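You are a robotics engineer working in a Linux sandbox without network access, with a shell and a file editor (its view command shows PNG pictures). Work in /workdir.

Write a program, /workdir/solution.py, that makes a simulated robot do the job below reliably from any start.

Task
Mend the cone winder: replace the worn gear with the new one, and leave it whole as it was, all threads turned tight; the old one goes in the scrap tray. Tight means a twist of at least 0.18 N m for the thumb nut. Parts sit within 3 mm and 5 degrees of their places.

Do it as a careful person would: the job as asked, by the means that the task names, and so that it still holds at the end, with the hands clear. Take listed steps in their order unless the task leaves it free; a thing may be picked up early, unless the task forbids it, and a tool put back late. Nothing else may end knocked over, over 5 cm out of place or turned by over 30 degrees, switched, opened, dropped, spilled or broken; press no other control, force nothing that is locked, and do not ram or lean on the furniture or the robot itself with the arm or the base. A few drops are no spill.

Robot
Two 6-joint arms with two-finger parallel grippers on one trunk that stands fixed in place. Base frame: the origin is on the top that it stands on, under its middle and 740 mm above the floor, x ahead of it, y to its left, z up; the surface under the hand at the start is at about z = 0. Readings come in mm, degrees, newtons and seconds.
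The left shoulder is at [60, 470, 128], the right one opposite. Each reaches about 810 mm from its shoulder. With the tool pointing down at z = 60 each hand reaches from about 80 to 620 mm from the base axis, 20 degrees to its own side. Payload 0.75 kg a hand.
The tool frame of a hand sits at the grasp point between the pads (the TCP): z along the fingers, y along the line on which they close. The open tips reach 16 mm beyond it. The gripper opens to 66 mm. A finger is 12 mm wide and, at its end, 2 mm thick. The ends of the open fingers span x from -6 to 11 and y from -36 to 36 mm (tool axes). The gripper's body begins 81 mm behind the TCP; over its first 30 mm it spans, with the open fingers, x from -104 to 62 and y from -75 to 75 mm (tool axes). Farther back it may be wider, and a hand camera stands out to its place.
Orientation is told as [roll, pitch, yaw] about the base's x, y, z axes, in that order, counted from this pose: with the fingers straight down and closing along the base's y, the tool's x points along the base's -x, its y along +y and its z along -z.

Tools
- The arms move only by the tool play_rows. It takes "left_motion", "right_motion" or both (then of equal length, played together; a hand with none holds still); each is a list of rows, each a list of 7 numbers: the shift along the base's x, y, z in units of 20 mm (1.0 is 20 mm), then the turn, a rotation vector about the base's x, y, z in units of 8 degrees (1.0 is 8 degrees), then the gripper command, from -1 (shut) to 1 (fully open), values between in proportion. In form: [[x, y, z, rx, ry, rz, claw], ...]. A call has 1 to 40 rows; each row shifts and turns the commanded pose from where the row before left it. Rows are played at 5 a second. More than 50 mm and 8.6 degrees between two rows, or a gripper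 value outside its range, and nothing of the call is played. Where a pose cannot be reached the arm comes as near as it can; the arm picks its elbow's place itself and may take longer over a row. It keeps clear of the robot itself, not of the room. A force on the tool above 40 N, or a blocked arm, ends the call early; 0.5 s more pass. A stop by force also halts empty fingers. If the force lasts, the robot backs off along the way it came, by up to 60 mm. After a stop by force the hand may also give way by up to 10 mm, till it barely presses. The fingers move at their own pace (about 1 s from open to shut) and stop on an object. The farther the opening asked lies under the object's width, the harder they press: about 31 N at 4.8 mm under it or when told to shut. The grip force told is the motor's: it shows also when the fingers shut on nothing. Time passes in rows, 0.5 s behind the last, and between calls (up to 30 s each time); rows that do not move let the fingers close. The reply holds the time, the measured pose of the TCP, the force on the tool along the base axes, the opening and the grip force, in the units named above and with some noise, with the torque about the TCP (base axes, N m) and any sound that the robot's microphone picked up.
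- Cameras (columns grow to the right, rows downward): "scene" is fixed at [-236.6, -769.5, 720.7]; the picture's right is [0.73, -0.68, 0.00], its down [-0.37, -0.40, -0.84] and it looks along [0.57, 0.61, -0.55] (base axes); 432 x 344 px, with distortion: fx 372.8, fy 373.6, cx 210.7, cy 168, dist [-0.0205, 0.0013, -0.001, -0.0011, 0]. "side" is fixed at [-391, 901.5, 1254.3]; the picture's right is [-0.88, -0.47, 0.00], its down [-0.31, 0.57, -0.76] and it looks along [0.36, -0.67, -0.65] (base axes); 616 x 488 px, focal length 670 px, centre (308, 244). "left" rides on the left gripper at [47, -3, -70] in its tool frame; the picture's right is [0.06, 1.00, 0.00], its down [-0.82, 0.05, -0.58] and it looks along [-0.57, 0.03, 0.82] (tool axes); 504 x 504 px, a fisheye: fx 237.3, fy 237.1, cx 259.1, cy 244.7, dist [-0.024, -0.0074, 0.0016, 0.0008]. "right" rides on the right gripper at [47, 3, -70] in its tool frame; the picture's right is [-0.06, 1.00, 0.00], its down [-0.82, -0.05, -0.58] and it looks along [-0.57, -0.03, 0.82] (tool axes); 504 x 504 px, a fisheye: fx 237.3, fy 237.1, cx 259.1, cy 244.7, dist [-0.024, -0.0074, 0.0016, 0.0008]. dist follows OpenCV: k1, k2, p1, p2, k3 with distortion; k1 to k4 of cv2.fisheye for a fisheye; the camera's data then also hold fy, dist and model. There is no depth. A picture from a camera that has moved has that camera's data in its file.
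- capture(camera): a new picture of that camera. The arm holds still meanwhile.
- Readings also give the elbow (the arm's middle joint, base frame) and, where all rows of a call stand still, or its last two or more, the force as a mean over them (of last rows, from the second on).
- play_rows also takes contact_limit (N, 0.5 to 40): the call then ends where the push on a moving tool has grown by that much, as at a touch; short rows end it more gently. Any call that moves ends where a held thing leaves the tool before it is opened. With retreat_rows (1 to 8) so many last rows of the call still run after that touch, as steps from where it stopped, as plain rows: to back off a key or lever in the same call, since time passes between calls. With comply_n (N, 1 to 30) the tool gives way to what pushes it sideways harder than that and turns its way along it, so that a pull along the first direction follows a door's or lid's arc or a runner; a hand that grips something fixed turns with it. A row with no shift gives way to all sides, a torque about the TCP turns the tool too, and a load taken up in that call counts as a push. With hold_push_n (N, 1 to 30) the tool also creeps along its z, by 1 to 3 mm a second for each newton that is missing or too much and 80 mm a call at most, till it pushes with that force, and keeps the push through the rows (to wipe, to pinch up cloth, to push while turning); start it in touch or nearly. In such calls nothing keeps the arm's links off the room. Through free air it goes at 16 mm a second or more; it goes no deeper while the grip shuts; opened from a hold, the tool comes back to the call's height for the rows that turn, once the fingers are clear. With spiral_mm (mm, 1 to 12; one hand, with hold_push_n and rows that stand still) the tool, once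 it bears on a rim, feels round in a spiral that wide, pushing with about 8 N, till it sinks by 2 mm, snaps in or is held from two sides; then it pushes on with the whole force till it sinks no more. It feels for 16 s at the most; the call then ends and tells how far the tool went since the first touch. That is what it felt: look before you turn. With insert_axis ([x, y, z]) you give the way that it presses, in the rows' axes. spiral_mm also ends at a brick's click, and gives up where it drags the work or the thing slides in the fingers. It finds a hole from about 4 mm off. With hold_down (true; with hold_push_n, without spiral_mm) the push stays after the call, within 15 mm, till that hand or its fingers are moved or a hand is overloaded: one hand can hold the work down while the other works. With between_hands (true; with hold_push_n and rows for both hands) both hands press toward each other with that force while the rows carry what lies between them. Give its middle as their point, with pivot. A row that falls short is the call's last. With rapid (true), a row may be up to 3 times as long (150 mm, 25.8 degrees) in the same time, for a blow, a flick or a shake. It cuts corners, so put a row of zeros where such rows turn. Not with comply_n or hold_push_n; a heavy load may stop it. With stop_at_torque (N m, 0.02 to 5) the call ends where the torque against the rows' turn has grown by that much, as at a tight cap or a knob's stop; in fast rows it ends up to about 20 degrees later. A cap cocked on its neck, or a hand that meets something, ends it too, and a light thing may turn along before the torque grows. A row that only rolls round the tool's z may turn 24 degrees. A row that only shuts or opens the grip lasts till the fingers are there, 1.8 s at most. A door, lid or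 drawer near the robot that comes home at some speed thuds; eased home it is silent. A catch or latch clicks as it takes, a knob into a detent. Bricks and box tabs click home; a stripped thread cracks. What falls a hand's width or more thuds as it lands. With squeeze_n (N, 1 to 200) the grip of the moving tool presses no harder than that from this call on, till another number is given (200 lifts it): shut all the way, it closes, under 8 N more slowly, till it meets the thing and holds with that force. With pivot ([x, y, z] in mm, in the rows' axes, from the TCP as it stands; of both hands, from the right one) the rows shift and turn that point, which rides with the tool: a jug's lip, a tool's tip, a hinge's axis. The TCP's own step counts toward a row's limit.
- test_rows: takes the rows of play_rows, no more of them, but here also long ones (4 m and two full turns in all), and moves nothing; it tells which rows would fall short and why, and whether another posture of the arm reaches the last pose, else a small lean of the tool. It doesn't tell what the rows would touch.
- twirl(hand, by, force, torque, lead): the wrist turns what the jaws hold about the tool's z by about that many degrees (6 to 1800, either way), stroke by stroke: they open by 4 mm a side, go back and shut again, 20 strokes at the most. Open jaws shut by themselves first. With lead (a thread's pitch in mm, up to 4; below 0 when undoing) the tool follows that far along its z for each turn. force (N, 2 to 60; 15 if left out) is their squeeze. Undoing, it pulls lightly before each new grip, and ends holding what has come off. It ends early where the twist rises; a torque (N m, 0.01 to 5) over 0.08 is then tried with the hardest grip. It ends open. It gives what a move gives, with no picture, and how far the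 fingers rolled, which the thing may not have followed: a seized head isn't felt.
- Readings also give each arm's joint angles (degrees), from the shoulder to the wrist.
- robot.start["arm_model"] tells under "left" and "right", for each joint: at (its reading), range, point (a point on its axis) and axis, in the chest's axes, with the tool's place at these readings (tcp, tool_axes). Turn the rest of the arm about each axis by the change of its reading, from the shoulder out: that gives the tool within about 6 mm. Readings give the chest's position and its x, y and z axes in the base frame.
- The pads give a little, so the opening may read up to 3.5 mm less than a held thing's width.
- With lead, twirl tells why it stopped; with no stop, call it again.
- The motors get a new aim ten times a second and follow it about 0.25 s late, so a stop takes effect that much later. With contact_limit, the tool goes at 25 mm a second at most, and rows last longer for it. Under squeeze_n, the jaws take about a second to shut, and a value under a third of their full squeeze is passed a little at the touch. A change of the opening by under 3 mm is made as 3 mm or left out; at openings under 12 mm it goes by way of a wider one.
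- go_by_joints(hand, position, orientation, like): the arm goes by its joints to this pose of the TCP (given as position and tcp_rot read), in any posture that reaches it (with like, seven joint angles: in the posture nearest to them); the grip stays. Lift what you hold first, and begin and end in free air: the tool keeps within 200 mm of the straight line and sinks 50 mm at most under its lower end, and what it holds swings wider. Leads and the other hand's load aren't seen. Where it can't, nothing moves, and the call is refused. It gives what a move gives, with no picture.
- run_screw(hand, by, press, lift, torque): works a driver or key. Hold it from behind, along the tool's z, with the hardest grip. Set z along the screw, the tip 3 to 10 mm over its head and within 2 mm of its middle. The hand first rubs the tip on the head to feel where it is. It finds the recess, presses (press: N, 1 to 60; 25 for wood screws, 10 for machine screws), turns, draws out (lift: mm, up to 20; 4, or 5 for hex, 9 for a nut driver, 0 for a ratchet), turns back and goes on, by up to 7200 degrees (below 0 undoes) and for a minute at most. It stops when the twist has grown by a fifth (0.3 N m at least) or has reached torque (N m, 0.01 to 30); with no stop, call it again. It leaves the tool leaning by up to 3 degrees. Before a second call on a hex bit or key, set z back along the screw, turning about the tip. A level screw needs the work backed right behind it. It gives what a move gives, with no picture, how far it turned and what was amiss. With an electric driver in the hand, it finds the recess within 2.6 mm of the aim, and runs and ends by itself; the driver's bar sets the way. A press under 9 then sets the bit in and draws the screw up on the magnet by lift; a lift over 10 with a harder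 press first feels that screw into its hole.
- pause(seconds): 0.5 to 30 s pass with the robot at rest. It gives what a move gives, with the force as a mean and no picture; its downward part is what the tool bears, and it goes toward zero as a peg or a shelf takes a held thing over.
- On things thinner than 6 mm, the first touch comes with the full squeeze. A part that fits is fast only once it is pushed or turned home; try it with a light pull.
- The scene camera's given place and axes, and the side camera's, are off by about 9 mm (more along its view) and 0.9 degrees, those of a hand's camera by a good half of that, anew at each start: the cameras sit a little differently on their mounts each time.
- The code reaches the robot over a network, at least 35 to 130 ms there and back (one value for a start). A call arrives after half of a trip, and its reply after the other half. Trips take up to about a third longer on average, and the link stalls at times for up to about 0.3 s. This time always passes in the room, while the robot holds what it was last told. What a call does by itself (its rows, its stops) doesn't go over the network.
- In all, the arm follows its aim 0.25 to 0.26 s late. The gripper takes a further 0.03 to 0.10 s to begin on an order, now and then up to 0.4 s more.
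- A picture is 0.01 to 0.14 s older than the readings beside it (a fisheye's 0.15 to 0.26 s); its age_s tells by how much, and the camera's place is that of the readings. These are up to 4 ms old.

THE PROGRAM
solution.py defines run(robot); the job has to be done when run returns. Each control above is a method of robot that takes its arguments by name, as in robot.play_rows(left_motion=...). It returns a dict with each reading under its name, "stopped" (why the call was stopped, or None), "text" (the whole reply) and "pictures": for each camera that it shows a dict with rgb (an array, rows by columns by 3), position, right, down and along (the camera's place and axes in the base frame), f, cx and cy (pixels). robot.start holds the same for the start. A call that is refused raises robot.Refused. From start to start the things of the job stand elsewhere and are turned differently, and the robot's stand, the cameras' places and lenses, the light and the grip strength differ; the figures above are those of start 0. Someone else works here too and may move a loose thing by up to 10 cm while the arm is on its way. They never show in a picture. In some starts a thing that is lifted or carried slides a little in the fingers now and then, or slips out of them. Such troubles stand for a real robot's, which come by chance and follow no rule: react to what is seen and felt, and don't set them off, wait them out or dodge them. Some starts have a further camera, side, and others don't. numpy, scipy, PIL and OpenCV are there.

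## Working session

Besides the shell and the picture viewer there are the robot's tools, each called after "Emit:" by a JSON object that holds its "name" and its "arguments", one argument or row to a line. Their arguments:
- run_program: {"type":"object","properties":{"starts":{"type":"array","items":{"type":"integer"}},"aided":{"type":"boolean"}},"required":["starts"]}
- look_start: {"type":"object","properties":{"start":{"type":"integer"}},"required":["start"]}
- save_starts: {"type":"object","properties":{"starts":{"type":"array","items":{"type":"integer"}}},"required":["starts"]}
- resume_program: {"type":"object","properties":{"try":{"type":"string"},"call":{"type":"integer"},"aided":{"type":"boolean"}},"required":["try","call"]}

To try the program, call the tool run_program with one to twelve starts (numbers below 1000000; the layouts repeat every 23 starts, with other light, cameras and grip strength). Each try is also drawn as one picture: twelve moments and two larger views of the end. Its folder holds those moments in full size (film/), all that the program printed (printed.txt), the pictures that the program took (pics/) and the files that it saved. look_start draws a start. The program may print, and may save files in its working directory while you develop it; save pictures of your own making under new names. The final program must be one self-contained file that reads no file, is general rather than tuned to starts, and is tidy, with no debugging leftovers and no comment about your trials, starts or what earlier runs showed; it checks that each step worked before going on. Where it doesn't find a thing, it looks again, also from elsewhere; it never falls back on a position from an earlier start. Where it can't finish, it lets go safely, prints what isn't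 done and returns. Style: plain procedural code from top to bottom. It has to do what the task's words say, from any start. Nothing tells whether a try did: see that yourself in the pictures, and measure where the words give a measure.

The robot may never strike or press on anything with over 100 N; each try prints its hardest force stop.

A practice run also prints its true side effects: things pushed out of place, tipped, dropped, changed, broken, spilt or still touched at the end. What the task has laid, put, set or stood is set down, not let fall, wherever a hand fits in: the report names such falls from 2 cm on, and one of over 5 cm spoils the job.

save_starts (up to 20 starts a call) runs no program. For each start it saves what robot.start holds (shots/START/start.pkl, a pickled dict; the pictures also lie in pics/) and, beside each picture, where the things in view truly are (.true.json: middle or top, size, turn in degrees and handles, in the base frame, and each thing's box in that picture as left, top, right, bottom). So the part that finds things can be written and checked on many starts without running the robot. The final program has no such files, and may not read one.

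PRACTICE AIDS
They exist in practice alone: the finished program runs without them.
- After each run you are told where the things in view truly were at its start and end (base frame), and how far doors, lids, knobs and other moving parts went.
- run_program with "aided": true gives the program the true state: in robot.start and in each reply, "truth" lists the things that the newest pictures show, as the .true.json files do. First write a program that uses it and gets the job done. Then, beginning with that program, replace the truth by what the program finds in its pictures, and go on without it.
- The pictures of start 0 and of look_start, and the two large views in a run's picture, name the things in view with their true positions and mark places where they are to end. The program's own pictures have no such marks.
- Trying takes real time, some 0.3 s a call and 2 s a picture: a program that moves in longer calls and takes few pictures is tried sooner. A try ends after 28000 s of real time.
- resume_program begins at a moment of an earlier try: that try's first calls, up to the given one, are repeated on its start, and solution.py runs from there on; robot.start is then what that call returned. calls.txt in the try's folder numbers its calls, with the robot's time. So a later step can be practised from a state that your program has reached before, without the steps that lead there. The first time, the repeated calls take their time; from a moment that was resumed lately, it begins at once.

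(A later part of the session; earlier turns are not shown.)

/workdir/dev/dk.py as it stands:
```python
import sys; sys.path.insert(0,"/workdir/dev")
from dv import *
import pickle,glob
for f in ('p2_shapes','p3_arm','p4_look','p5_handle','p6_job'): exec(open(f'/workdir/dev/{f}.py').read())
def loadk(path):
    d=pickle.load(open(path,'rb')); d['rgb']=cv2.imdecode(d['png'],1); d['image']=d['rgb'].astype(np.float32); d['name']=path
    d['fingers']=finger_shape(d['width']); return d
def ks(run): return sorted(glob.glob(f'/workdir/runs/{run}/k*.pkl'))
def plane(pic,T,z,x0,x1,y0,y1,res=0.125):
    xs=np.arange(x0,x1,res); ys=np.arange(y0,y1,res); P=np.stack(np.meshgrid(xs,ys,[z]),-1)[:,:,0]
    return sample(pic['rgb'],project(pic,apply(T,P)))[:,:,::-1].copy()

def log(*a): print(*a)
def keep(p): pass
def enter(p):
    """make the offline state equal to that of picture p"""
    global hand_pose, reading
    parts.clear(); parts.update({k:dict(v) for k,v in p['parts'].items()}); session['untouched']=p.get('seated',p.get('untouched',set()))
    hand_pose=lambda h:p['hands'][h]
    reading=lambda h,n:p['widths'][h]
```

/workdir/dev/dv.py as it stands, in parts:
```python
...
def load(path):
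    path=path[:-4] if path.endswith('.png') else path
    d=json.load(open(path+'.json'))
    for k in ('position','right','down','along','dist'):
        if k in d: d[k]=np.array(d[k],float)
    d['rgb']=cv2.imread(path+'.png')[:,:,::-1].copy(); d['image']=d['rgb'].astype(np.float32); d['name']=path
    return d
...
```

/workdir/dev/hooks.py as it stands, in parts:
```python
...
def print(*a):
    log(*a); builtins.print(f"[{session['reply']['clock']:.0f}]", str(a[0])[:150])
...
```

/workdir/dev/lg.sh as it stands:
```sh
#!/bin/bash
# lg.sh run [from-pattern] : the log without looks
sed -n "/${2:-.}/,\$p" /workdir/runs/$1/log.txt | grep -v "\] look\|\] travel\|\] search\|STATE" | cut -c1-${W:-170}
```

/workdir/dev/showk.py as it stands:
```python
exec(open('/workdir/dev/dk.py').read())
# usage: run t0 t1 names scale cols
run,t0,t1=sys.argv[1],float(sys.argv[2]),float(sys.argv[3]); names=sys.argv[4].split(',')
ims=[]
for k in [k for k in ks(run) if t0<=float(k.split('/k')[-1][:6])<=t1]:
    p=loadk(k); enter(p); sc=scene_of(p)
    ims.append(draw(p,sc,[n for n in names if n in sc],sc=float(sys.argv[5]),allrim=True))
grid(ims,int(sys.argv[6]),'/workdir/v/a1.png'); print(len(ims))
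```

View /workdir/v/a1.png

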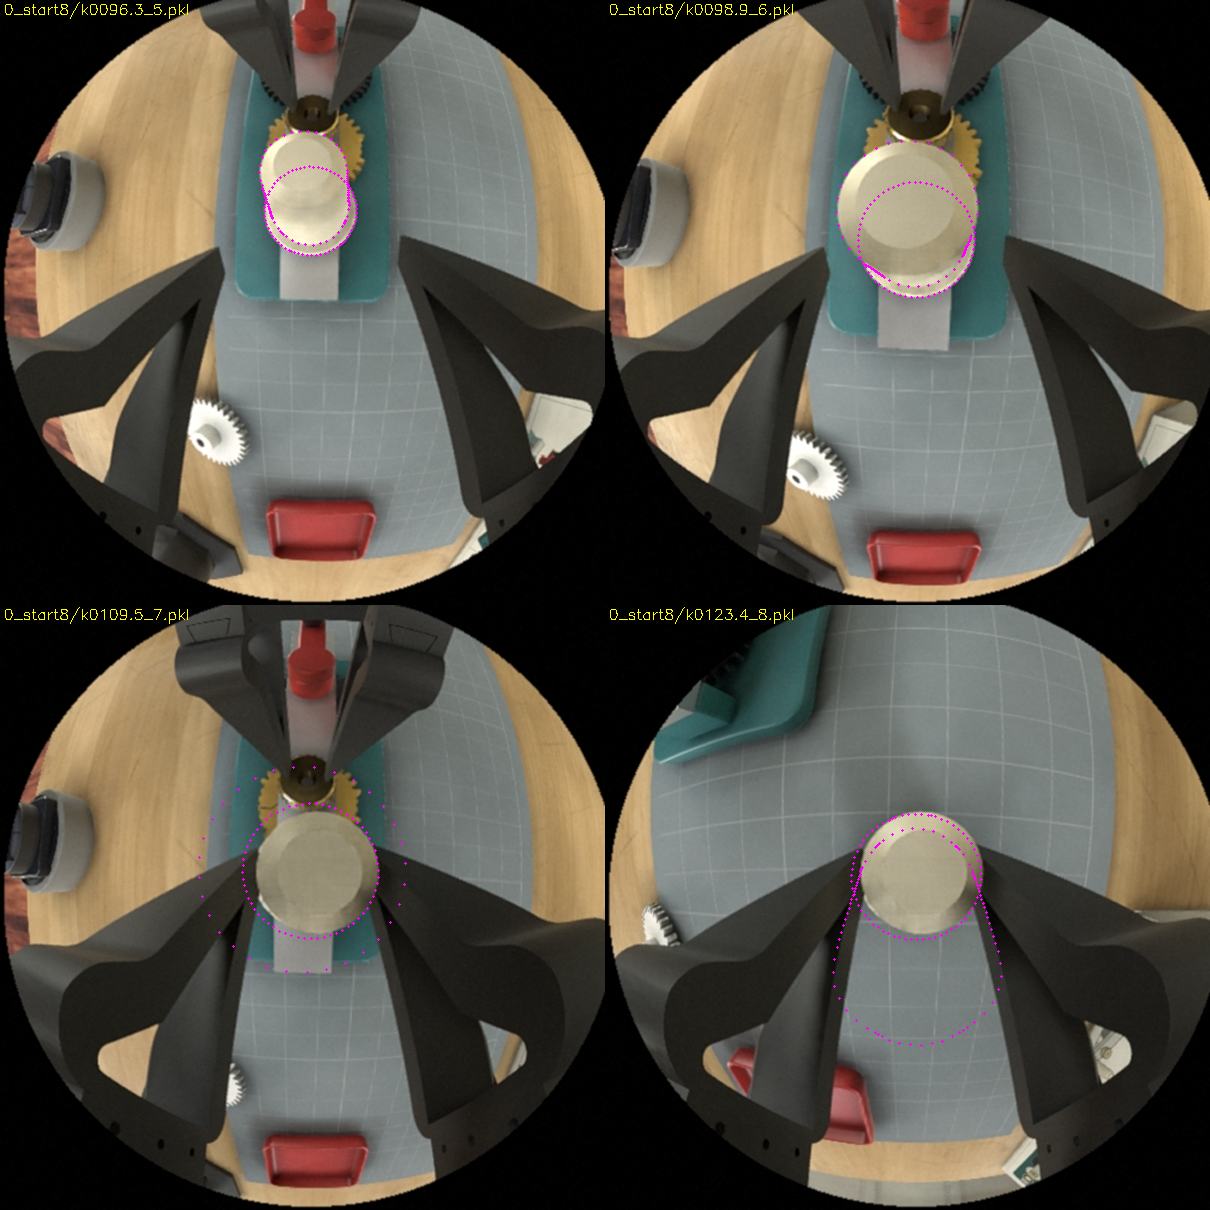

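```bash
cd /workdir; python3 dev/showk.py 040_start1 392 535 bridge 0.8 4; cat > dev/tr.py <<'E'
import pickle,sys,numpy as np
np.set_printoptions(precision=1,suppress=True,linewidth=200)
T,_=pickle.load(open(f'/workdir/runs/{sys.argv[1]}/trace.pkl','rb')); h=sys.argv[4]
for t in T:
    r=t['reply']
    if float(sys.argv[2])<=r['clock']<=float(sys.argv[3]):
        print(round(r['clock'],1),t['tool'],{k[0]:len(v) for k,v in t['args'].items() if k.endswith('motion')},t['true'][h][:3,3],'F',r[h+'_force'],'w',r[h+'_width'],r[h+'_grasp_force'],(r['stopped'] or '')[:70],[l for l in r['text'].split('\n') if 'heard' in l])
E
python3 dev/tr.py 040_start1 395 410 left; python3 dev/tr.py 040_start1 437 450 left; sed -n '/STEP 7/,/STEP 8/p' runs/040_start1/log.txt | grep "search\|travel" | cut -c1-170 | head -50
```

```text
15
395.3 play_rows {'l': 5} [-1.2 26.2 74.3] F [-0.5, -0.6, 0.2] w 49.9 0.0  []
396.1 play_rows {'l': 1} [-1.2 26.2 74.3] F [0.6, -0.3, 0.4] w 49.9 0.0  []
397.3 play_rows {'l': 1} [-0.5 26.4 74.5] F [-0.3, 1.6, -0.6] w 29.4 30.9  []
398.4 play_rows {'l': 3} [-0.2 25.7 78. ] F [0.5, -0.4, -3.9] w 29.4 30.7  []
400.0 play_rows {'l': 5} [-0.4 26.1 86.1] F [0.2, 0.1, -3.7] w 29.4 30.6  []
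402.9 play_rows {'l': 8} [ -0.1  25.5 104.4] F [1.6, -2.0, 1.1] w 0.0 24.1 stopped in row 8 (left hand): the held thing left the tool; the comman []
403.6 play_rows {'l': 1} [ -0.2  25.8 104.4] F [0.8, -1.6, -1.9] w 0.0 23.9  []
404.4 play_rows {'r': 1} [ -0.3  25.9 104.7] F [0.3, -0.1, -2.3] w 0.0 24.0  []
405.2 play_rows {'r': 1} [ -0.3  25.9 104.7] F [0.1, 1.1, -3.3] w 0.0 24.4  []
406.6 play_rows {'l': 1} [ -0.3  25.9 105.1] F [1.7, -3.7, -0.3] w 50.1 0.1  []
408.4 play_rows {'l': 6} [ -0.1  24.7 146. ] F [-0.1, -0.3, -2.5] w 50.1 0.0  []
437.0 play_rows {'l': 1} [-0.4 26.  76.2] F [0.6, -1.6, 0.6] w 49.9 0.0  []
438.2 play_rows {'l': 1} [-0.6 26.  76.2] F [1.7, -1.5, -0.6] w 29.4 30.9  []
439.5 play_rows {'l': 3} [-0.8 26.1 77.8] F [0.5, -2.0, -3.8] w 29.4 30.8  []
441.3 play_rows {'l': 6} [-1.1 26.4 87.9] F [0.5, -2.2, -4.9] w 29.4 31.2  []
443.5 play_rows {'l': 8} [ -1.3  25.9 103. ] F [0.6, -1.1, -4.0] w 29.4 30.8  []
446.2 play_rows {'l': 15} [ 44.3  62.2 120.9] F [0.6, -0.6, 0.9] w 0.0 21.4 stopped in row 5 (left hand): the held thing left the tool; the comman []
447.0 play_rows {'l': 1} [ 44.4  62.2 121. ] F [1.4, -3.4, -0.9] w 0.0 21.6  []
447.8 play_rows {'r': 1} [ 44.4  62.2 121. ] F [2.1, -3.1, 0.4] w 0.0 22.1  []
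448.5 play_rows {'r': 1} [ 44.4  62.2 121. ] F [0.9, -2.4, -0.3] w 0.0 21.5  []
449.9 play_rows {'l': 1} [ 44.1  62.  121. ] F [1.8, -3.0, -0.5] w 50.4 0.0  []
[371] travel right [104. -75.  65.] [  20. -230.  195.] -40 at 195
[376] travel left [ 21. 229. 195.] [ -1.  25. 130.] 90 at 195
[408] travel left [ -0.  25. 146.] [ 20. 230. 195.] 45 at 195
[415] travel left [ 19. 231. 199.] [ -0.  54. 130.] 90 at 199
[421] search seat bridge 160 1.0 [-0.54  0.01  0.09  0.07 -0.43 -0.03]
[422] travel left [ -2.  56. 129.] [ -1.  26. 131.] 90 at 131
[444] travel left [ -1.  26. 103.] [130. 125.  47.] 90 at 123
[452] travel left [ 45.  60. 159.] [ 20. 230. 195.] 45 at 195
[458] travel left [ 20. 230. 198.] [ 44.  92. 130.] 90 at 198
[463] search bridge 0.7 [-9.58 93.03 65.14] [-0.34  0.19  0.92] 77 0.33 [-7.76 94.7  65.22] [-0.35  0.17  0.92]
[463] search bridge 0.7 [-9.58 93.03 55.95] [-0.36 -0.01  0.93] 23 0.08 [-10.73  91.25  56.1 ] [-0.37 -0.    0.93]
[463] search bridge 0.7 [-8.12 91.24 67.  ] [-0.32  0.22  0.92] 15 0.07 [-12.22  91.57  67.15] [-0.32  0.21  0.92]
[463] search bridge 0.7 [-8.12 91.24 60.84] [-0.15  0.03  0.99] 16 0.07 [-10.98  91.85  60.58] [-0.16  0.02  0.99]
[463] search bridge 0.68 [-9.13 90.04 71.32] [ 0.28 -0.29  0.92] 87 0.38 [-6.57 88.22 71.07] [ 0.28 -0.32  0.9 ]
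[463] search bridge 0.68 [-9.13 90.04 75.07] [ 0.08 -0.22  0.97] 50 0.21 [-6.92 95.05 74.05] [ 0.07 -0.2   0.98]
[463] search bridge 0.67 [-6.06 34.93 73.18] [0.16 0.1  0.98] 60 0.32 [-4.7  27.23 73.44] [0.14 0.1  0.98]
[463] search bridge 0.67 [-6.06 34.93 69.33] [ 0.36 -0.15  0.92] 68 0.35 [-7.07 33.73 69.33] [ 0.35 -0.14  0.93]
[463] search bridge 0.67 [-8.27 55.18 81.44] [-0.37 -0.11  0.92] 29 0.14 [-4.36 54.67 81.23] [-0.36 -0.08  0.93]
[463] search bridge 0.67 [-8.27 55.18 66.59] [-0.3   0.13  0.95] 45 0.22 [-6.1  55.22 66.65] [-0.29  0.13  0.95]
[463] search bridge 0.65 [-15.32  91.63  74.2 ] [ 0.28 -0.37  0.89] 14 0.07 [-11.44  87.83  73.9 ] [ 0.28 -0.37  0.89]
[463] search bridge 0.65 [-15.32  91.63  71.28] [ 0.2  -0.3   0.93] 20 0.12 [-10.95  88.43  71.01] [ 0.19 -0.33  0.93]
[463] search bridge 0.64 [-3.91 34.64 80.03] [0.26 0.   0.96] 18 0.1 [-5.29 31.47 79.49] [0.28 0.01 0.96]
[463] search bridge 0.64 [-3.91 34.64 76.23] [ 0.03 -0.15  0.99] 14 0.07 [-0.75 33.64 76.09] [ 0.03 -0.15  0.99]
[463] search bridge 0.64 [-7.18 43.44 68.89] [-0.21  0.01  0.98] 26 0.12 [-8.12 43.34 68.78] [-0.19  0.01  0.98]
[463] search bridge 0.64 [-7.18 43.44 79.51] [-0.21  0.01  0.98] 23 0.12 [-8.52 38.76 79.05] [-0.19  0.04  0.98]
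[463] travel left [ 42.  92. 129.] [ -7. 123. 130.] 90 at 130
[469] search bridge 0.66 [  0.31 125.63  62.13] [0. 0. 1.] 65 0.24 [ -1.46 125.81  62.1 ] [-0.  0.  1.]
[469] search bridge 0.66 [  0.31 125.63  67.4 ] [-0.15  0.26  0.95] 90 0.32 [ -0.73 123.5   67.61] [-0.14  0.31  0.94]
[469] search bridge 0.65 [ 11.48 130.61  65.7 ] [-0.19  0.31  0.93] 19 0.07 [ 15.96 131.89  65.63] [-0.2   0.26  0.94]
[469] search bridge 0.65 [ 11.48 130.61  68.32] [-0.01  0.39  0.92] 15 0.06 [ 16.05 128.96  68.31] [-0.01  0.37  0.93]
[469] search bridge 0.64 [ 11.87 110.66  66.42] [0.23 0.29 0.93] 12 0.04 [ 12.99 112.23  66.46] [0.22 0.32 0.92]
[469] search bridge 0.64 [ 11.87 110.66  58.05] [0.34 0.11 0.93] 12 0.04 [ 15.33 109.98  58.08] [0.34 0.1  0.94]
[469] search bridge 0.63 [ 10.59 111.42  70.87] [0.07 0.17 0.98] 15 0.05 [ 10.98 111.03  70.93] [0.07 0.19 0.98]
[469] search bridge 0.63 [ 10.59 111.42  65.41] [0.22 0.2  0.95] 11 0.04 [  9.94 110.76  65.33] [0.22 0.22 0.95]
[469] search bridge 0.63 [ 12.57 115.81  56.73] [-0.36 -0.02  0.93] 15 0.05 [ 12.28 112.57  56.39] [-0.35 -0.06  0.93]
[469] search bridge 0.63 [ 12.57 115.81  57.61] [-0.34 -0.12  0.93] 16 0.05 [ 12.82 115.88  57.75] [-0.34 -0.12  0.93]
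[469] search bridge 0.63 [  9.95 125.9   56.39] [ 0.36 -0.01  0.93] 30 0.1 [  8.53 128.89  56.44] [ 0.36 -0.    0.93]
[469] search bridge 0.63 [  9.95 125.9   64.63] [0.02 0.31 0.95] 75 0.29 [  5.77 122.27  65.1 ] [0.   0.36 0.93]
[469] search bridge 0.62 [ 11.87 110.62  55.4 ] [-0.39  0.04  0.92] 18 0.07 [ 13.85 107.65  55.25] [-0.38  0.01  0.92]
[469] search bridge 0.62 [ 11.87 110.62  58.33] [-0.34 -0.11  0.93] 12 0.04 [ 15.26 109.78  58.35] [-0.34 -0.1   0.94]
[469] search bridge 0.61 [ 26.84 157.92  54.08] [-0.19  0.31  0.93] 22 0.08 [ 28.76 156.12  54.03] [-0.2   0.32  0.93]
[469] search bridge 0.61 [ 26.84 157.92  49.92] [0.22 0.27 0.94] 17 0.06 [ 29.82 157.79  49.72] [0.21 0.29 0.94]
[469] travel left [ -8. 124. 128.] [ -1. 158. 130.] 90 at 130
[475] search bridge 0.58 [-17.36 136.36  34.96] [0.31 0.19 0.93] 16 0.05 [-17.59 134.79  34.99] [0.31 0.2  0.93]
[475] search bridge 0.58 [-17.36 136.36  36.36] [0.29 0.24 0.93] 16 0.05 [-17.78 134.87  36.22] [0.29 0.23 0.93]
[475] search bridge 0.58 [-102.31  155.86   33.95] [-0.18 -0.23  0.96] 22 0.07 [-105.45  159.21   34.08] [-0.18 -0.23  0.96]
[475] search bridge 0.58 [-102.31  155.86   37.4 ] [-0.33 -0.24  0.91] 17 0.05 [-105.69  158.21   37.51] [-0.33 -0.24  0.91]
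[475] search bridge 0.57 [ -8.38 128.31  52.67] [-0.44  0.15  0.89] 18 0.06 [ -4.17 128.88  52.8 ] [-0.43  0.15  0.89]
[475] search bridge 0.57 [ -8.38 128.31  39.12] [0.36 0.09 0.93] 15 0.05 [ -7.25 128.52  38.96] [0.37 0.09 0.92]
[475] search bridge 0.57 [ -8.48 129.46  51.78] [ 0.48 -0.13  0.87] 9 0.03 [ -7.52 130.63  51.77] [ 0.48 -0.13  0.87]
```

View /workdir/v/a1.png

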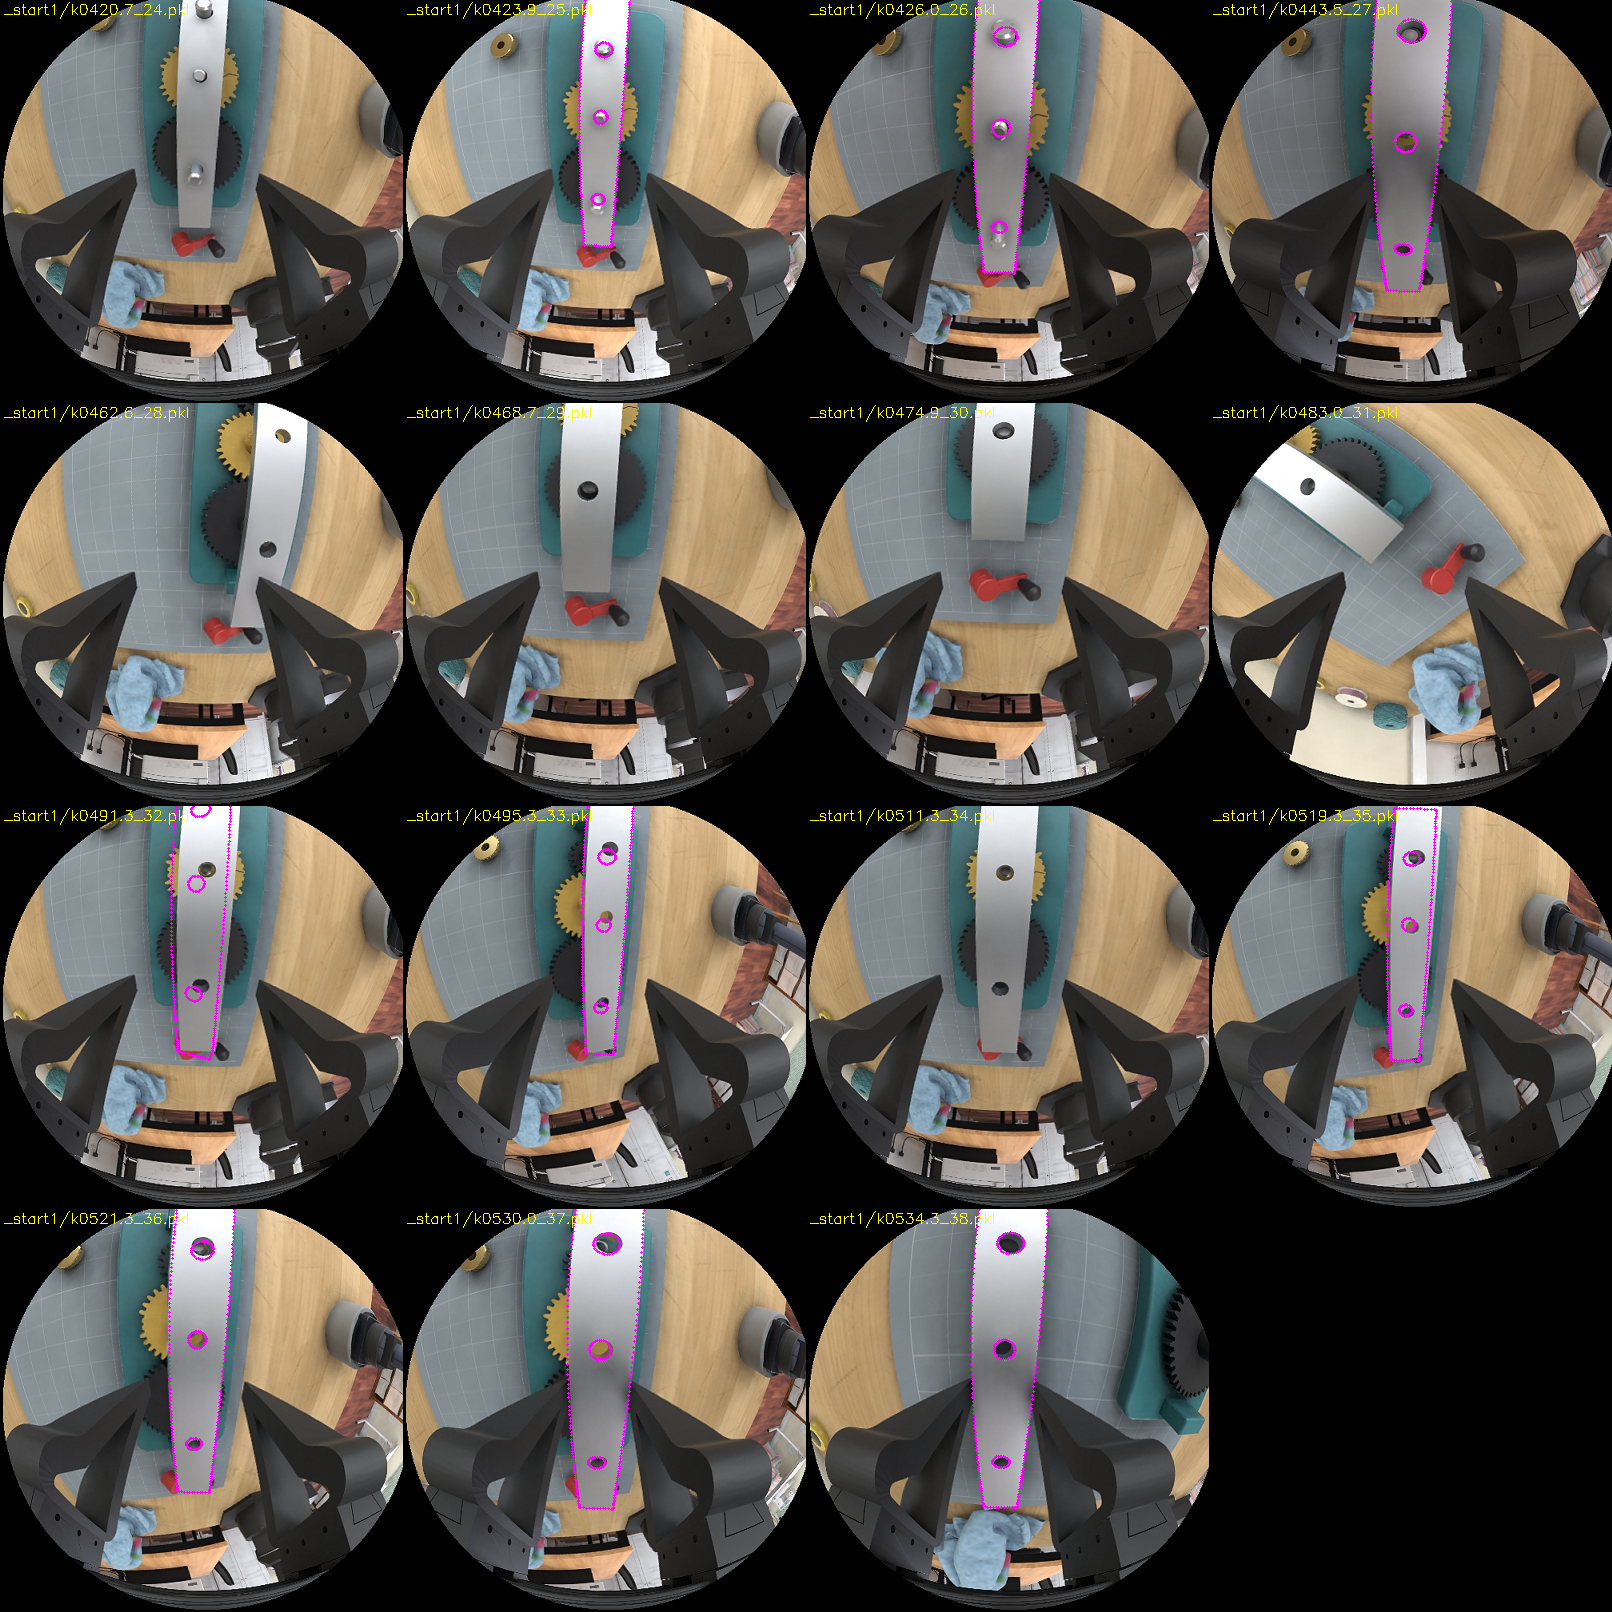

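```bash
cd /workdir; W=200 dev/lg.sh 040_start9 "STEP 6" | sed '/STEP 7/q'; W=200 dev/lg.sh 040_start9 "STEP 10" | sed '/STEP 12/q' | grep -v "shut nut\|grip nut"
```

```text
[192] STEP 6 take_nut_off right
[244] trim 18 [1.11 0.14 0.28] [ 0.14 -0.32  1.89  0.02]
[246] shut nut right [-0.33 -3.01 85.25] [ -0.37  -0.09 -89.91] F [-1.3, -6.3, -0.1] M [0.11, -0.06, 0.03] w 25.9 33.7 None []
[255] twisted right [-1.52 -2.52 86.04] [  -0.71    0.69 -120.31] F [-1.1, -1.5, 1.8] M [0.0, 0.14, -0.03] w 25.9 33.1 None []
[263] trim 1 [1.6  0.66 0.51] [ 0.78  0.18 -1.65 -0.05]
[265] shut nut right [ 0.01 -3.87 89.67] [  0.12   0.39 -89.85] F [0.7, -2.8, 0.3] M [0.04, -0.11, 0.03] w 25.9 32.8 None []
[274] twisted right [-2.29 -3.63 89.98] [  -0.31    0.89 -120.72] F [2.2, 5.7, 6.4] M [-0.15, 0.13, -0.07] w 25.9 33.8 None []
[295] trim 9 [1.48 0.07 0.03] [-0.05  0.18  2.01 -0.28]
[297] shut nut right [-0.53 -6.21 80.46] [  0.13  -0.42 -89.7 ] F [1.5, 1.6, 0.0] M [0.02, 0.03, 0.06] w 29.6 32.5 None []
[298] Mishap: the fingers shut to 30 mm on the nut
[332] trim 6 [0.43 0.11 0.49] [ 0.03  0.68  0.53 -0.01]
[334] shut nut right [-0.25 -4.02 86.81] [ -0.46  -0.33 -89.88] F [-1.0, -4.1, -0.6] M [0.0, 0.02, -0.01] w 25.9 33.0 None []
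[342] twisted right [-2.15 -3.46 87.57] [  -0.77    0.21 -120.57] F [-1.2, -3.2, 2.8] M [0.21, 0.16, -0.04] w 25.9 32.8 None []
[356] trim 4 [0.91 0.2  0.12] [ 0.22 -0.09  1.05 -0.28]
[358] shut nut right [-0.2  -3.37 87.29] [  0.01  -0.33 -89.72] F [0.4, 1.5, 1.0] M [-0.09, 0.03, 0.0] w 25.9 32.8 None []
[366] twisted right [-2.01 -3.11 88.15] [  -0.34    0.19 -120.4 ] F [0.7, 0.0, 5.5] M [0.19, 0.13, 0.01] w 25.9 32.8 None []
[378] trim 3 [1.15 0.51 0.65] [-0.74 -0.43  1.27  0.37]
[380] shut nut right [-0.06 -3.1  86.86] [  0.45  -0.2  -90.19] F [1.2, 3.8, 1.3] M [-0.04, 0.05, -0.03] w 25.9 33.4 None []
[389] twisted right [-1.37 -2.61 87.75] [   0.01    0.51 -120.75] F [-0.5, -4.6, -2.3] M [0.24, 0.07, -0.04] w 25.5 32.6 None []
[401] trim 3 [0.15 0.02 0.15] [-0.05 -0.17 -0.17 -0.32]
[403] shut nut right [-0.17 -3.45 90.8 ] [  0.49   0.17 -89.57] F [0.8, 4.4, 1.2] M [-0.11, 0.04, 0.0] w 25.5 33.2 None []
[411] twisted right [-1.78 -3.19 91.36] [   0.      0.81 -120.53] F [0.9, 0.4, 6.3] M [0.08, 0.17, -0.01] w 25.5 32.6 None []
[423] trim 3 [1.53 0.55 0.15] [ 0.58 -0.15 -1.71  0.44]
[425] shut nut right [-0.12 -3.54 94.42] [  0.03  -0.29 -90.42] F [0.2, -2.5, -0.2] M [-0.06, -0.01, 0.01] w 25.2 33.2 None []
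[434] twisted right [-2.41 -3.   94.93] [  -0.03    0.46 -121.25] F [2.1, 3.3, 6.5] M [-0.09, 0.08, -0.1] w 25.2 33.3 None []
[437] pull right [ -2.08  -3.88 100.88] [   0.32    0.79 -121.42] F [-0.1, -1.0, -3.1] M [0.05, -0.05, -0.03] w 25.2 33.0 None []
[453] grip nut 73 0.73 [-0.86  0.06 -1.21 -0.   -0.3   0.  ] 0
[458] down nut right [103.28 -74.59  31.45] [ 0.32 -0.05 10.05] F [-2.3, -3.4, 17.2] M [-0.28, 0.24, -0.04] w 25.2 32.7 None []
[461] STEP 7 take_bridge_off left
[592] STEP 10 fit_loose bridge
[594] grip bridge 271 0.99 [ 0.03  0.02 -0.1  -0.    0.23  0.08] 0
[604] grip bridge 215 0.81 [-0.   -0.   -0.05  0.01  0.1  -0.  ] 0
[608] trim 1 [0.51 0.49 0.25] [-0.7   0.43 -9.47 -0.03]
[608] grip bridge 228 0.88 [ 0.03  0.    0.02  0.01 -0.04 -0.01] 0
[621] trim 8 [0.23 0.25 0.2 ] [ 0.24  0.21 -3.28 -0.13]
[621] over bridge [-0.24 -0.21 24.28 -0.16  0.13  0.13]
[623] sunk bridge [-0.26  0.37 15.71  0.83  0.46  0.12] [-0.2 -1.8 -0.1]
[626] in 7.6 left [ 0.76 25.   84.2 ] [-0.94 -0.11 90.22] F [-1.9, 5.9, 23.0] M [0.17, 0.14, -0.02] w 29.2 32.3 None []
[626] Mishap: the bridge does not go down
[632] grip bridge 229 0.89 [ 0.17 -0.03 -1.95 -0.02  3.37 -0.04] 4
[634] grip bridge 231 0.87 [-0.07  0.01 -0.2  -0.    0.32  0.03] 4
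[637] trim 1 [0.21 0.74 0.59] [-1.2   1.16 -9.26  0.04]
[637] grip bridge 219 0.85 [ 0.02 -0.    0.01 -0.01  0.    0.02] 4
[653] trim 9 [0.11 0.3  0.04] [-0.5   0.25 -3.15  0.05]
[653] over bridge [ 0.5  -0.25 24.15 -0.55 -0.2  -0.05]
[654] sunk bridge [ 0.84  0.31 15.08  0.45  0.13 -0.16] [-0.9  3.  -1.7]
[658] in -0.5 left [ 0.36 23.99 75.82] [ 2.32 -3.44 89.87] F [1.1, 0.3, 11.8] M [0.19, 0.18, -0.07] w 29.2 32.6 None []
[662] seated bridge 164 0.94 [ 0.3  -0.08  0.39 -0.22  0.18 -0.28]
[662] STEP 11 put_nut_on right
[673] confirm nut 92 0.87 [ 99.89 -74.79   9.85] [-0.45 -0.23 57.3 ] [-0.69  0.24 -0.16  0.07 -0.17  0.01]
[677] confirm nut 76 0.72 [ 99.54 -75.5   10.61] [-0.35  0.52 57.3 ] [-0.34 -0.71  0.76 -0.75  0.1   0.01]
[679] confirm nut 92 0.87 [ 99.97 -75.02  11.6 ] [-0.19  1.24 57.29] [ 0.42  0.48  0.99 -0.71  0.16 -0.02]
[683] trim 1 [0.55 0.28 0.34] [-0.49 -0.29 -0.56  0.26]
[713] trim 3 [0.6  0.16 0.05] [ 0.06 -0.72 -8.33 -0.03]
[730] trim 9 [1.29 0.17 0.05] [-0.26 -0.25 -4.75 -0.  ]
[730] over nut [ 0.26  0.25 15.75  0.42  0.    0.  ]
[731] sunk nut [-0.03  0.68 11.87  0.24  0.    0.  ] [-2.9 -8.2  7.1]
[733] sunk nut [ 0.53  2.05 11.18  0.46  0.    0.  ] [ 1.6  3.8 12.2]
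[745] trim 5 [0.91 0.02 0.27] [-0.03  0.01 -4.09  0.48]
[745] over nut [ 1.23 -0.01 15.09  0.17  0.    0.  ]
[746] sunk nut [ 0.92 -0.23 11.59  0.35  0.    0.  ] [-0.7 -2.5  5.9]
[748] sunk nut [ 0.9  -0.26 11.6   0.42  0.    0.  ] [-0.7 -4.1  4.2]
[762] trim 6 [0.05 0.07 0.29] [-0.06  0.13 -3.05  0.35]
[762] over nut [ 0.66  0.91 14.05  0.05  0.    0.  ]
[763] sunk nut [-0.05  0.71  8.38  0.28  0.    0.  ] [-1.6 -6.1 -0.7]
[774] twisted right [-2.14 -7.45 93.71] [ -0.25  -1.04 -89.62] F [-1.8, -4.6, 3.4] M [0.03, -0.1, 0.02] w 25.2 32.9 None []
[776] pull right [-1.94 -7.65 93.62] [ -0.25  -1.05 -89.72] F [2.6, 10.4, -5.1] M [-0.14, -0.07, 0.01] w 25.2 33.2 None []
[790] trim 4 [1.15 0.58 0.4 ] [ 0.8   0.4   1.33 -0.21]
[812] twisted [0.06, 0.05, 0.07, 0.05, 0.06, 0.05, 0.03, 0.03, 0.05, 0.07, 0.03, 0.05, 0.05, 0.03, 0.03, 0.06] right [-1.51 -7.64 90.72] [  0.07  -0.34 -79.42] F [-1.1, -1.8, 0.3] M [0.11, -0.22, 0.07
[820] trim 1 [0.83 0.2  0.2 ] [ 0.27  0.23  0.86 -0.14]
[842] twisted [0.05, 0.03, 0.02, 0.01, 0.02, 0.06, 0.05, 0.03, 0.04, 0.05, 0.05, -0.01, 0.05, 0.05, 0.03, 0.04] right [-1.56 -7.46 89.98] [  0.24  -0.32 -79.16] F [0.2, 0.5, -0.2] M [0.08, -0.25, 0.05
[851] trim 1 [1.23 0.66 0.59] [ 0.53 -0.64  1.25  0.04]
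[873] twisted [0.03, 0.05, 0.05, 0.07, 0.09, 0.03, 0.02, 0.04, 0.04, 0.04, 0.07, 0.04, 0.06, 0.05, 0.04, 0.0] right [-1.75 -5.99 87.94] [  0.59  -0.07 -79.23] F [-0.5, 1.5, 0.2] M [0.13, -0.24, 0.01] 
[883] trim 2 [0.87 0.59 0.59] [ 0.77  0.36 -0.92 -0.21]
[905] twisted [0.04, 0.03, 0.02, 0.08, 0.03, 0.08, 0.03, 0.01, 0.07, 0.05, 0.07, 0.06, 0.06, 0.0, 0.04, 0.04] right [-1.44 -7.88 90.02] [  0.3   -0.24 -79.18] F [-1.0, -3.5, -3.1] M [0.07, -0.18, 0.05
[920] trim 5 [0.47 0.12 0.02] [-0.14  0.01 -0.56 -0.01]
[942] twisted [0.06, 0.04, 0.07, 0.06, 0.04, 0.07, 0.06, 0.02, 0.04, 0.07, 0.03, 0.05, 0.04, -0.04, 0.02, 0.04] right [-1.86 -6.4  90.86] [  0.5   -0.32 -79.46] F [-0.8, -2.3, 0.6] M [0.08, -0.21, 0.0
[952] trim 2 [0.61 0.51 0.46] [ 0.66  0.26 -0.65 -0.3 ]
[970] twisted [0.06, 0.05, 0.06, 0.06, 0.06, 0.01, 0.05, 0.07, 0.01, 0.05, -0.0, 0.04, 0.26] right [ 1.64 -5.5  87.98] [  0.76  -1.19 -18.33] F [0.0, -2.0, 0.3] M [-0.04, -0.03, 0.26] w 25.5 32.7 None
[986] trim 7 [0.81 0.3  0.57] [ 0.2  -0.69  1.05 -0.18]
[995] tighten [0.   0.08 0.16 0.25 0.24 0.28 0.34 0.34 0.4  0.49]
[1000] seated nut 80 0.78 [-0.01  0.02  0.45  0.11  0.    0.  ]
[1000] STEP 12 press_on head
```

```bash
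cd /workdir; python3 - <<'E'
import pickle,numpy as np
np.set_printoptions(precision=2,suppress=True,linewidth=200)
T,A=pickle.load(open('/workdir/runs/040_start9/trace.pkl','rb')); h='right'
for t in T:
    r=t['reply']
    if 205<=r['clock']<=247 or 273<=r['clock']<=299:
        print(round(r['clock'],1),{k[0]:len(v) for k,v in t['args'].items() if k.endswith('motion')},t['true'][h][:3,3],'q',t['q'][h],'aim-q',t['aim'][h]-t['q'][h],'F',r[h+'_force'])
print(A[h]['sag'],A[h]['friction'])
E
grep -E "^\[(27[0-9]|28[0-9]|29[0-9])\] look" runs/040_start9/log.txt | cut -c1-200
```

```text
206.1 {'r': 1} [  19.53 -231.01  194.75] q [ 63.7   -2.43  99.33  -4.93  81.98 102.01] aim-q [-0.17 -1.76 -0.06 -0.16  0.04  0.12] F [2.0, 2.6, 0.3]
211.8 {'r': 24} [ -0.71  -3.51 111.4 ] q [ 76.82  43.69  44.96  -4.86  90.17 165.7 ] aim-q [-13.29 -47.89  54.31  -0.23  -8.15 -63.57] F [1.6, 9.7, 1.1]
213.2 {'r': 1} [ -0.76  -3.17 101.7 ] q [ 76.85  42.62  48.72  -4.89  86.41 165.45] aim-q [ 0.03 -2.02 -3.27 -0.    3.16  0.08] F [1.8, 9.1, 1.2]
214.7 {'r': 4} [-0.46 -3.13 90.91] q [ 76.86  43.18  49.77  -5.    85.18 165.38] aim-q [-0.12 -3.17 -1.39  0.11  1.38 -0.25] F [0.9, 2.5, 2.3]
216.3 {'r': 5} [-0.76 -4.43 88.34] q [ 76.84  42.95  50.67  -4.93  84.62 165.4 ] aim-q [-0.09 -0.24 -0.8   0.04  0.33 -0.28] F [1.0, 4.7, 1.9]
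217.9 {'r': 5} [-0.06 -1.57 88.44] q [ 76.87  42.94  50.67  -5.02  83.78 165.42] aim-q [-0.12 -0.87 -1.27 -0.01  1.45  0.02] F [0.4, 0.4, 0.0]
219.6 {'r': 5} [ 1.01  1.13 90.97] q [ 76.84  43.    50.1   -5.03  83.57 165.41] aim-q [-0.09 -1.49 -0.73  0.07  0.77  0.05] F [0.6, 5.0, 0.4]
221.2 {'r': 5} [ 0.36 -3.14 90.08] q [ 76.8   43.02  50.22  -5.04  84.67 165.36] aim-q [-0.06 -1.52 -0.89 -0.   -0.25  0.11] F [-0.1, 3.2, 0.7]
222.8 {'r': 5} [ 0.8  -2.46 89.15] q [ 76.79  43.03  50.38  -5.09  84.27 165.29] aim-q [-0.06 -1.07 -1.07  0.03  0.77  0.17] F [0.4, 5.5, 0.4]
224.4 {'r': 5} [ 0.01 -1.94 90.17] q [ 76.81  42.73  50.73  -4.89  83.86 165.33] aim-q [-0.08 -0.77 -1.46 -0.18  1.03  0.08] F [-0.2, 0.3, 0.2]
226.1 {'r': 5} [ 0.5  -1.84 91.94] q [ 76.79  42.64  50.56  -4.96  83.99 165.31] aim-q [-0.06 -0.72 -1.33  0.03  0.8   0.04] F [-0.1, -5.2, -1.8]
227.7 {'r': 5} [ 0.59 -2.44 89.78] q [ 76.77  43.03  50.25  -4.99  84.41 165.26] aim-q [-0.05 -1.23 -1.06  0.07  0.12  0.13] F [-1.7, -5.1, -1.7]
229.3 {'r': 5} [ 1.06 -2.93 90.79] q [ 76.72  43.    50.11  -5.01  84.68 165.18] aim-q [ 0.   -1.05 -0.96  0.02  0.06  0.18] F [0.6, 3.1, 1.0]
230.9 {'r': 5} [-1.39 -4.44 92.67] q [ 76.93  42.38  50.89  -5.02  84.54 165.4 ] aim-q [-0.21 -0.24 -1.77  0.    0.2  -0.09] F [-0.4, -2.4, 1.1]
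232.6 {'r': 5} [ 1.55 -1.22 90.18] q [ 76.88  42.81  50.6   -5.45  83.67 165.47] aim-q [-0.15 -0.54 -1.5   0.41  1.33 -0.23] F [-1.1, -5.3, -1.5]
234.2 {'r': 5} [ 2.57  0.46 87.4 ] q [ 76.66  44.17  48.61  -5.01  85.01 165.3 ] aim-q [ 0.05 -2.26  0.44 -0.28 -0.59  0.16] F [-1.8, -6.0, -2.0]
235.8 {'r': 5} [ 0.09 -4.67 87.13] q [ 76.67  44.21  48.6   -4.72  86.62 165.25] aim-q [ 0.04 -2.11  0.41 -0.41 -1.86  0.27] F [-0.3, -0.4, 1.1]
237.5 {'r': 5} [-0.66 -7.76 83.  ] q [ 76.66  44.08  49.63  -4.71  86.44 165.26] aim-q [ 0.06 -1.   -0.58  0.11  0.1   0.09] F [-0.6, -3.7, -0.7]
239.1 {'r': 5} [ 1.08 -3.29 82.6 ] q [ 76.62  44.42  49.08  -4.74  85.61 165.18] aim-q [ 0.11 -1.3   0.02  0.03  0.88  0.12] F [-1.7, -6.4, -0.6]
240.8 {'r': 5} [-0.72 -4.01 80.33] q [ 76.78  44.57  49.24  -4.75  85.72 165.34] aim-q [-0.05 -2.01 -0.13  0.05 -0.21 -0.03] F [-1.4, -2.1, -1.0]
242.5 {'r': 5} [-0.98 -5.7  81.83] q [ 76.76  44.03  49.95  -4.75  85.55 165.34] aim-q [-0.02 -1.23 -0.8   0.01  0.24 -0.1 ] F [-1.0, -3.7, -2.8]
244.2 {'r': 5} [-0.22 -3.02 85.12] q [ 76.79  43.9   49.54  -4.83  85.23 165.29] aim-q [-0.04 -1.28 -0.35  0.09  0.67  0.11] F [-1.0, -5.0, -1.6]
245.0 {'r': 1} [-0.22 -3.02 85.22] q [ 76.8   44.    49.34  -4.86  85.43 165.28] aim-q [-0.05 -1.8  -0.16  0.11 -0.27  0.11] F [-0.6, -2.7, -0.7]
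246.2 {'r': 1} [-0.33 -3.01 85.25] q [ 76.77  44.02  49.3   -4.76  85.48 165.25] aim-q [-0.01 -1.46 -0.38 -0.07 -0.1   0.1 ] F [-1.3, -6.3, -0.1]
274.0 {'r': 40} [-2.29 -3.63 89.98] q [  76.74   42.91   50.44   -4.18   84.77 -164.01] aim-q [ -0.04  -1.24  -0.67  -0.37   0.08 329.22] F [2.2, 5.7, 6.4]
274.8 {'r': 1} [-2.19 -3.63 89.96] q [  76.74   42.82   50.61   -4.21   84.6  -163.99] aim-q [-0.04 -1.15 -0.84  0.15  0.26 -0.8 ] F [2.0, 2.5, 4.2]
275.9 {'r': 1} [-2.19 -3.63 89.96] q [  76.74   42.82   50.61   -4.21   84.6  -163.99] aim-q [-0.02 -1.17 -0.84  0.03  0.39  0.04] F [1.2, 4.1, 0.9]
279.9 {'r': 17} [-1.98 -2.93 91.15] q [ 76.73  42.93  50.19  -4.21  84.83 164.43] aim-q [  -0.02   -1.28   -0.41    0.03    0.16 -328.38] F [1.4, 4.4, 2.4]
282.1 {'r': 5} [ 1.41  0.38 92.09] q [ 76.71  43.79  48.42  -4.85  85.39 164.9 ] aim-q [ 0.   -2.14  1.35  0.67 -0.4   0.14] F [-0.7, -6.0, -2.7]
283.8 {'r': 5} [ 1.65 -6.69 84.58] q [ 76.51  43.9   49.65  -4.86  85.99 164.65] aim-q [ 0.24 -2.02 -0.94  0.16 -0.95  0.24] F [0.8, 3.6, 0.4]
285.4 {'r': 5} [-0.95 -1.75 92.08] q [ 76.68  43.12  49.64  -4.26  84.98 164.67] aim-q [ 0.07 -0.38 -0.9  -0.57  1.66  0.29] F [-0.5, -2.7, -0.5]
287.0 {'r': 5} [ 0.55 -2.49 88.33] q [ 76.65  43.73  49.24  -4.64  85.39 164.62] aim-q [ 0.12 -1.64 -0.52  0.47  0.18  0.08] F [0.5, 0.4, 0.0]
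288.7 {'r': 5} [-0.44 -2.23 88.55] q [ 76.83  43.69  49.27  -4.84  85.36 164.82] aim-q [-0.05 -1.55 -0.57  0.25  0.25 -0.09] F [0.5, 1.7, 0.1]
290.3 {'r': 5} [-0.33 -2.14 88.52] q [ 76.86  43.7   49.26  -4.94  85.34 164.85] aim-q [-0.07 -1.28 -0.55  0.33  0.63 -0.17] F [0.5, 5.4, 0.4]
291.9 {'r': 5} [-0.38 -4.45 86.43] q [ 76.86  43.67  49.71  -5.1   85.5  164.95] aim-q [-0.08 -1.3  -0.99  0.29  0.48 -0.08] F [-0.5, -0.1, 0.2]
293.6 {'r': 5} [-0.52 -4.43 91.99] q [ 76.85  42.94  49.98  -5.04  85.36 164.95] aim-q [-0.07 -0.56 -1.25  0.13  0.68 -0.04] F [-0.5, -1.4, -0.3]
295.3 {'r': 5} [-0.13 -3.57 87.25] q [ 76.83  42.89  51.    -5.04  83.99 165.06] aim-q [-0.06 -0.83 -2.3  -0.02  1.93 -0.05] F [1.4, 2.8, 0.2]
296.1 {'r': 1} [-0.83 -6.1  80.59] q [ 76.87  42.89  52.25  -5.11  83.34 165.15] aim-q [-0.11 -0.93 -3.59  0.11  2.05 -0.15] F [1.2, 7.4, 1.4]
297.3 {'r': 1} [-0.53 -6.21 80.46] q [ 76.88  42.96  52.16  -5.23  83.44 165.17] aim-q [-0.06 -1.27 -1.92  0.23  1.05 -0.06] F [1.5, 1.6, 0.0]
298.3 {'r': 1} [-0.61 -6.2  79.59] q [ 76.85  42.91  52.42  -5.11  83.15 165.15] aim-q [-0.02 -1.22 -2.18  0.11  1.33 -0.04] F [2.1, 7.7, 1.2]
[ 0.04  0.32 -0.52  0.09  0.08  0.03] [0.17 0.31 0.54 0.19 0.28 0.2 ]
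[280] look right bo96/109 ba131/158 br144/144 nu84/95 [-0.08 -0.11 -0.16  0.02 -0.06 -0.05] [-2. -3. 91.] [-0.17  0.34  0.02] [-0.06  0.35 -0.07]
```

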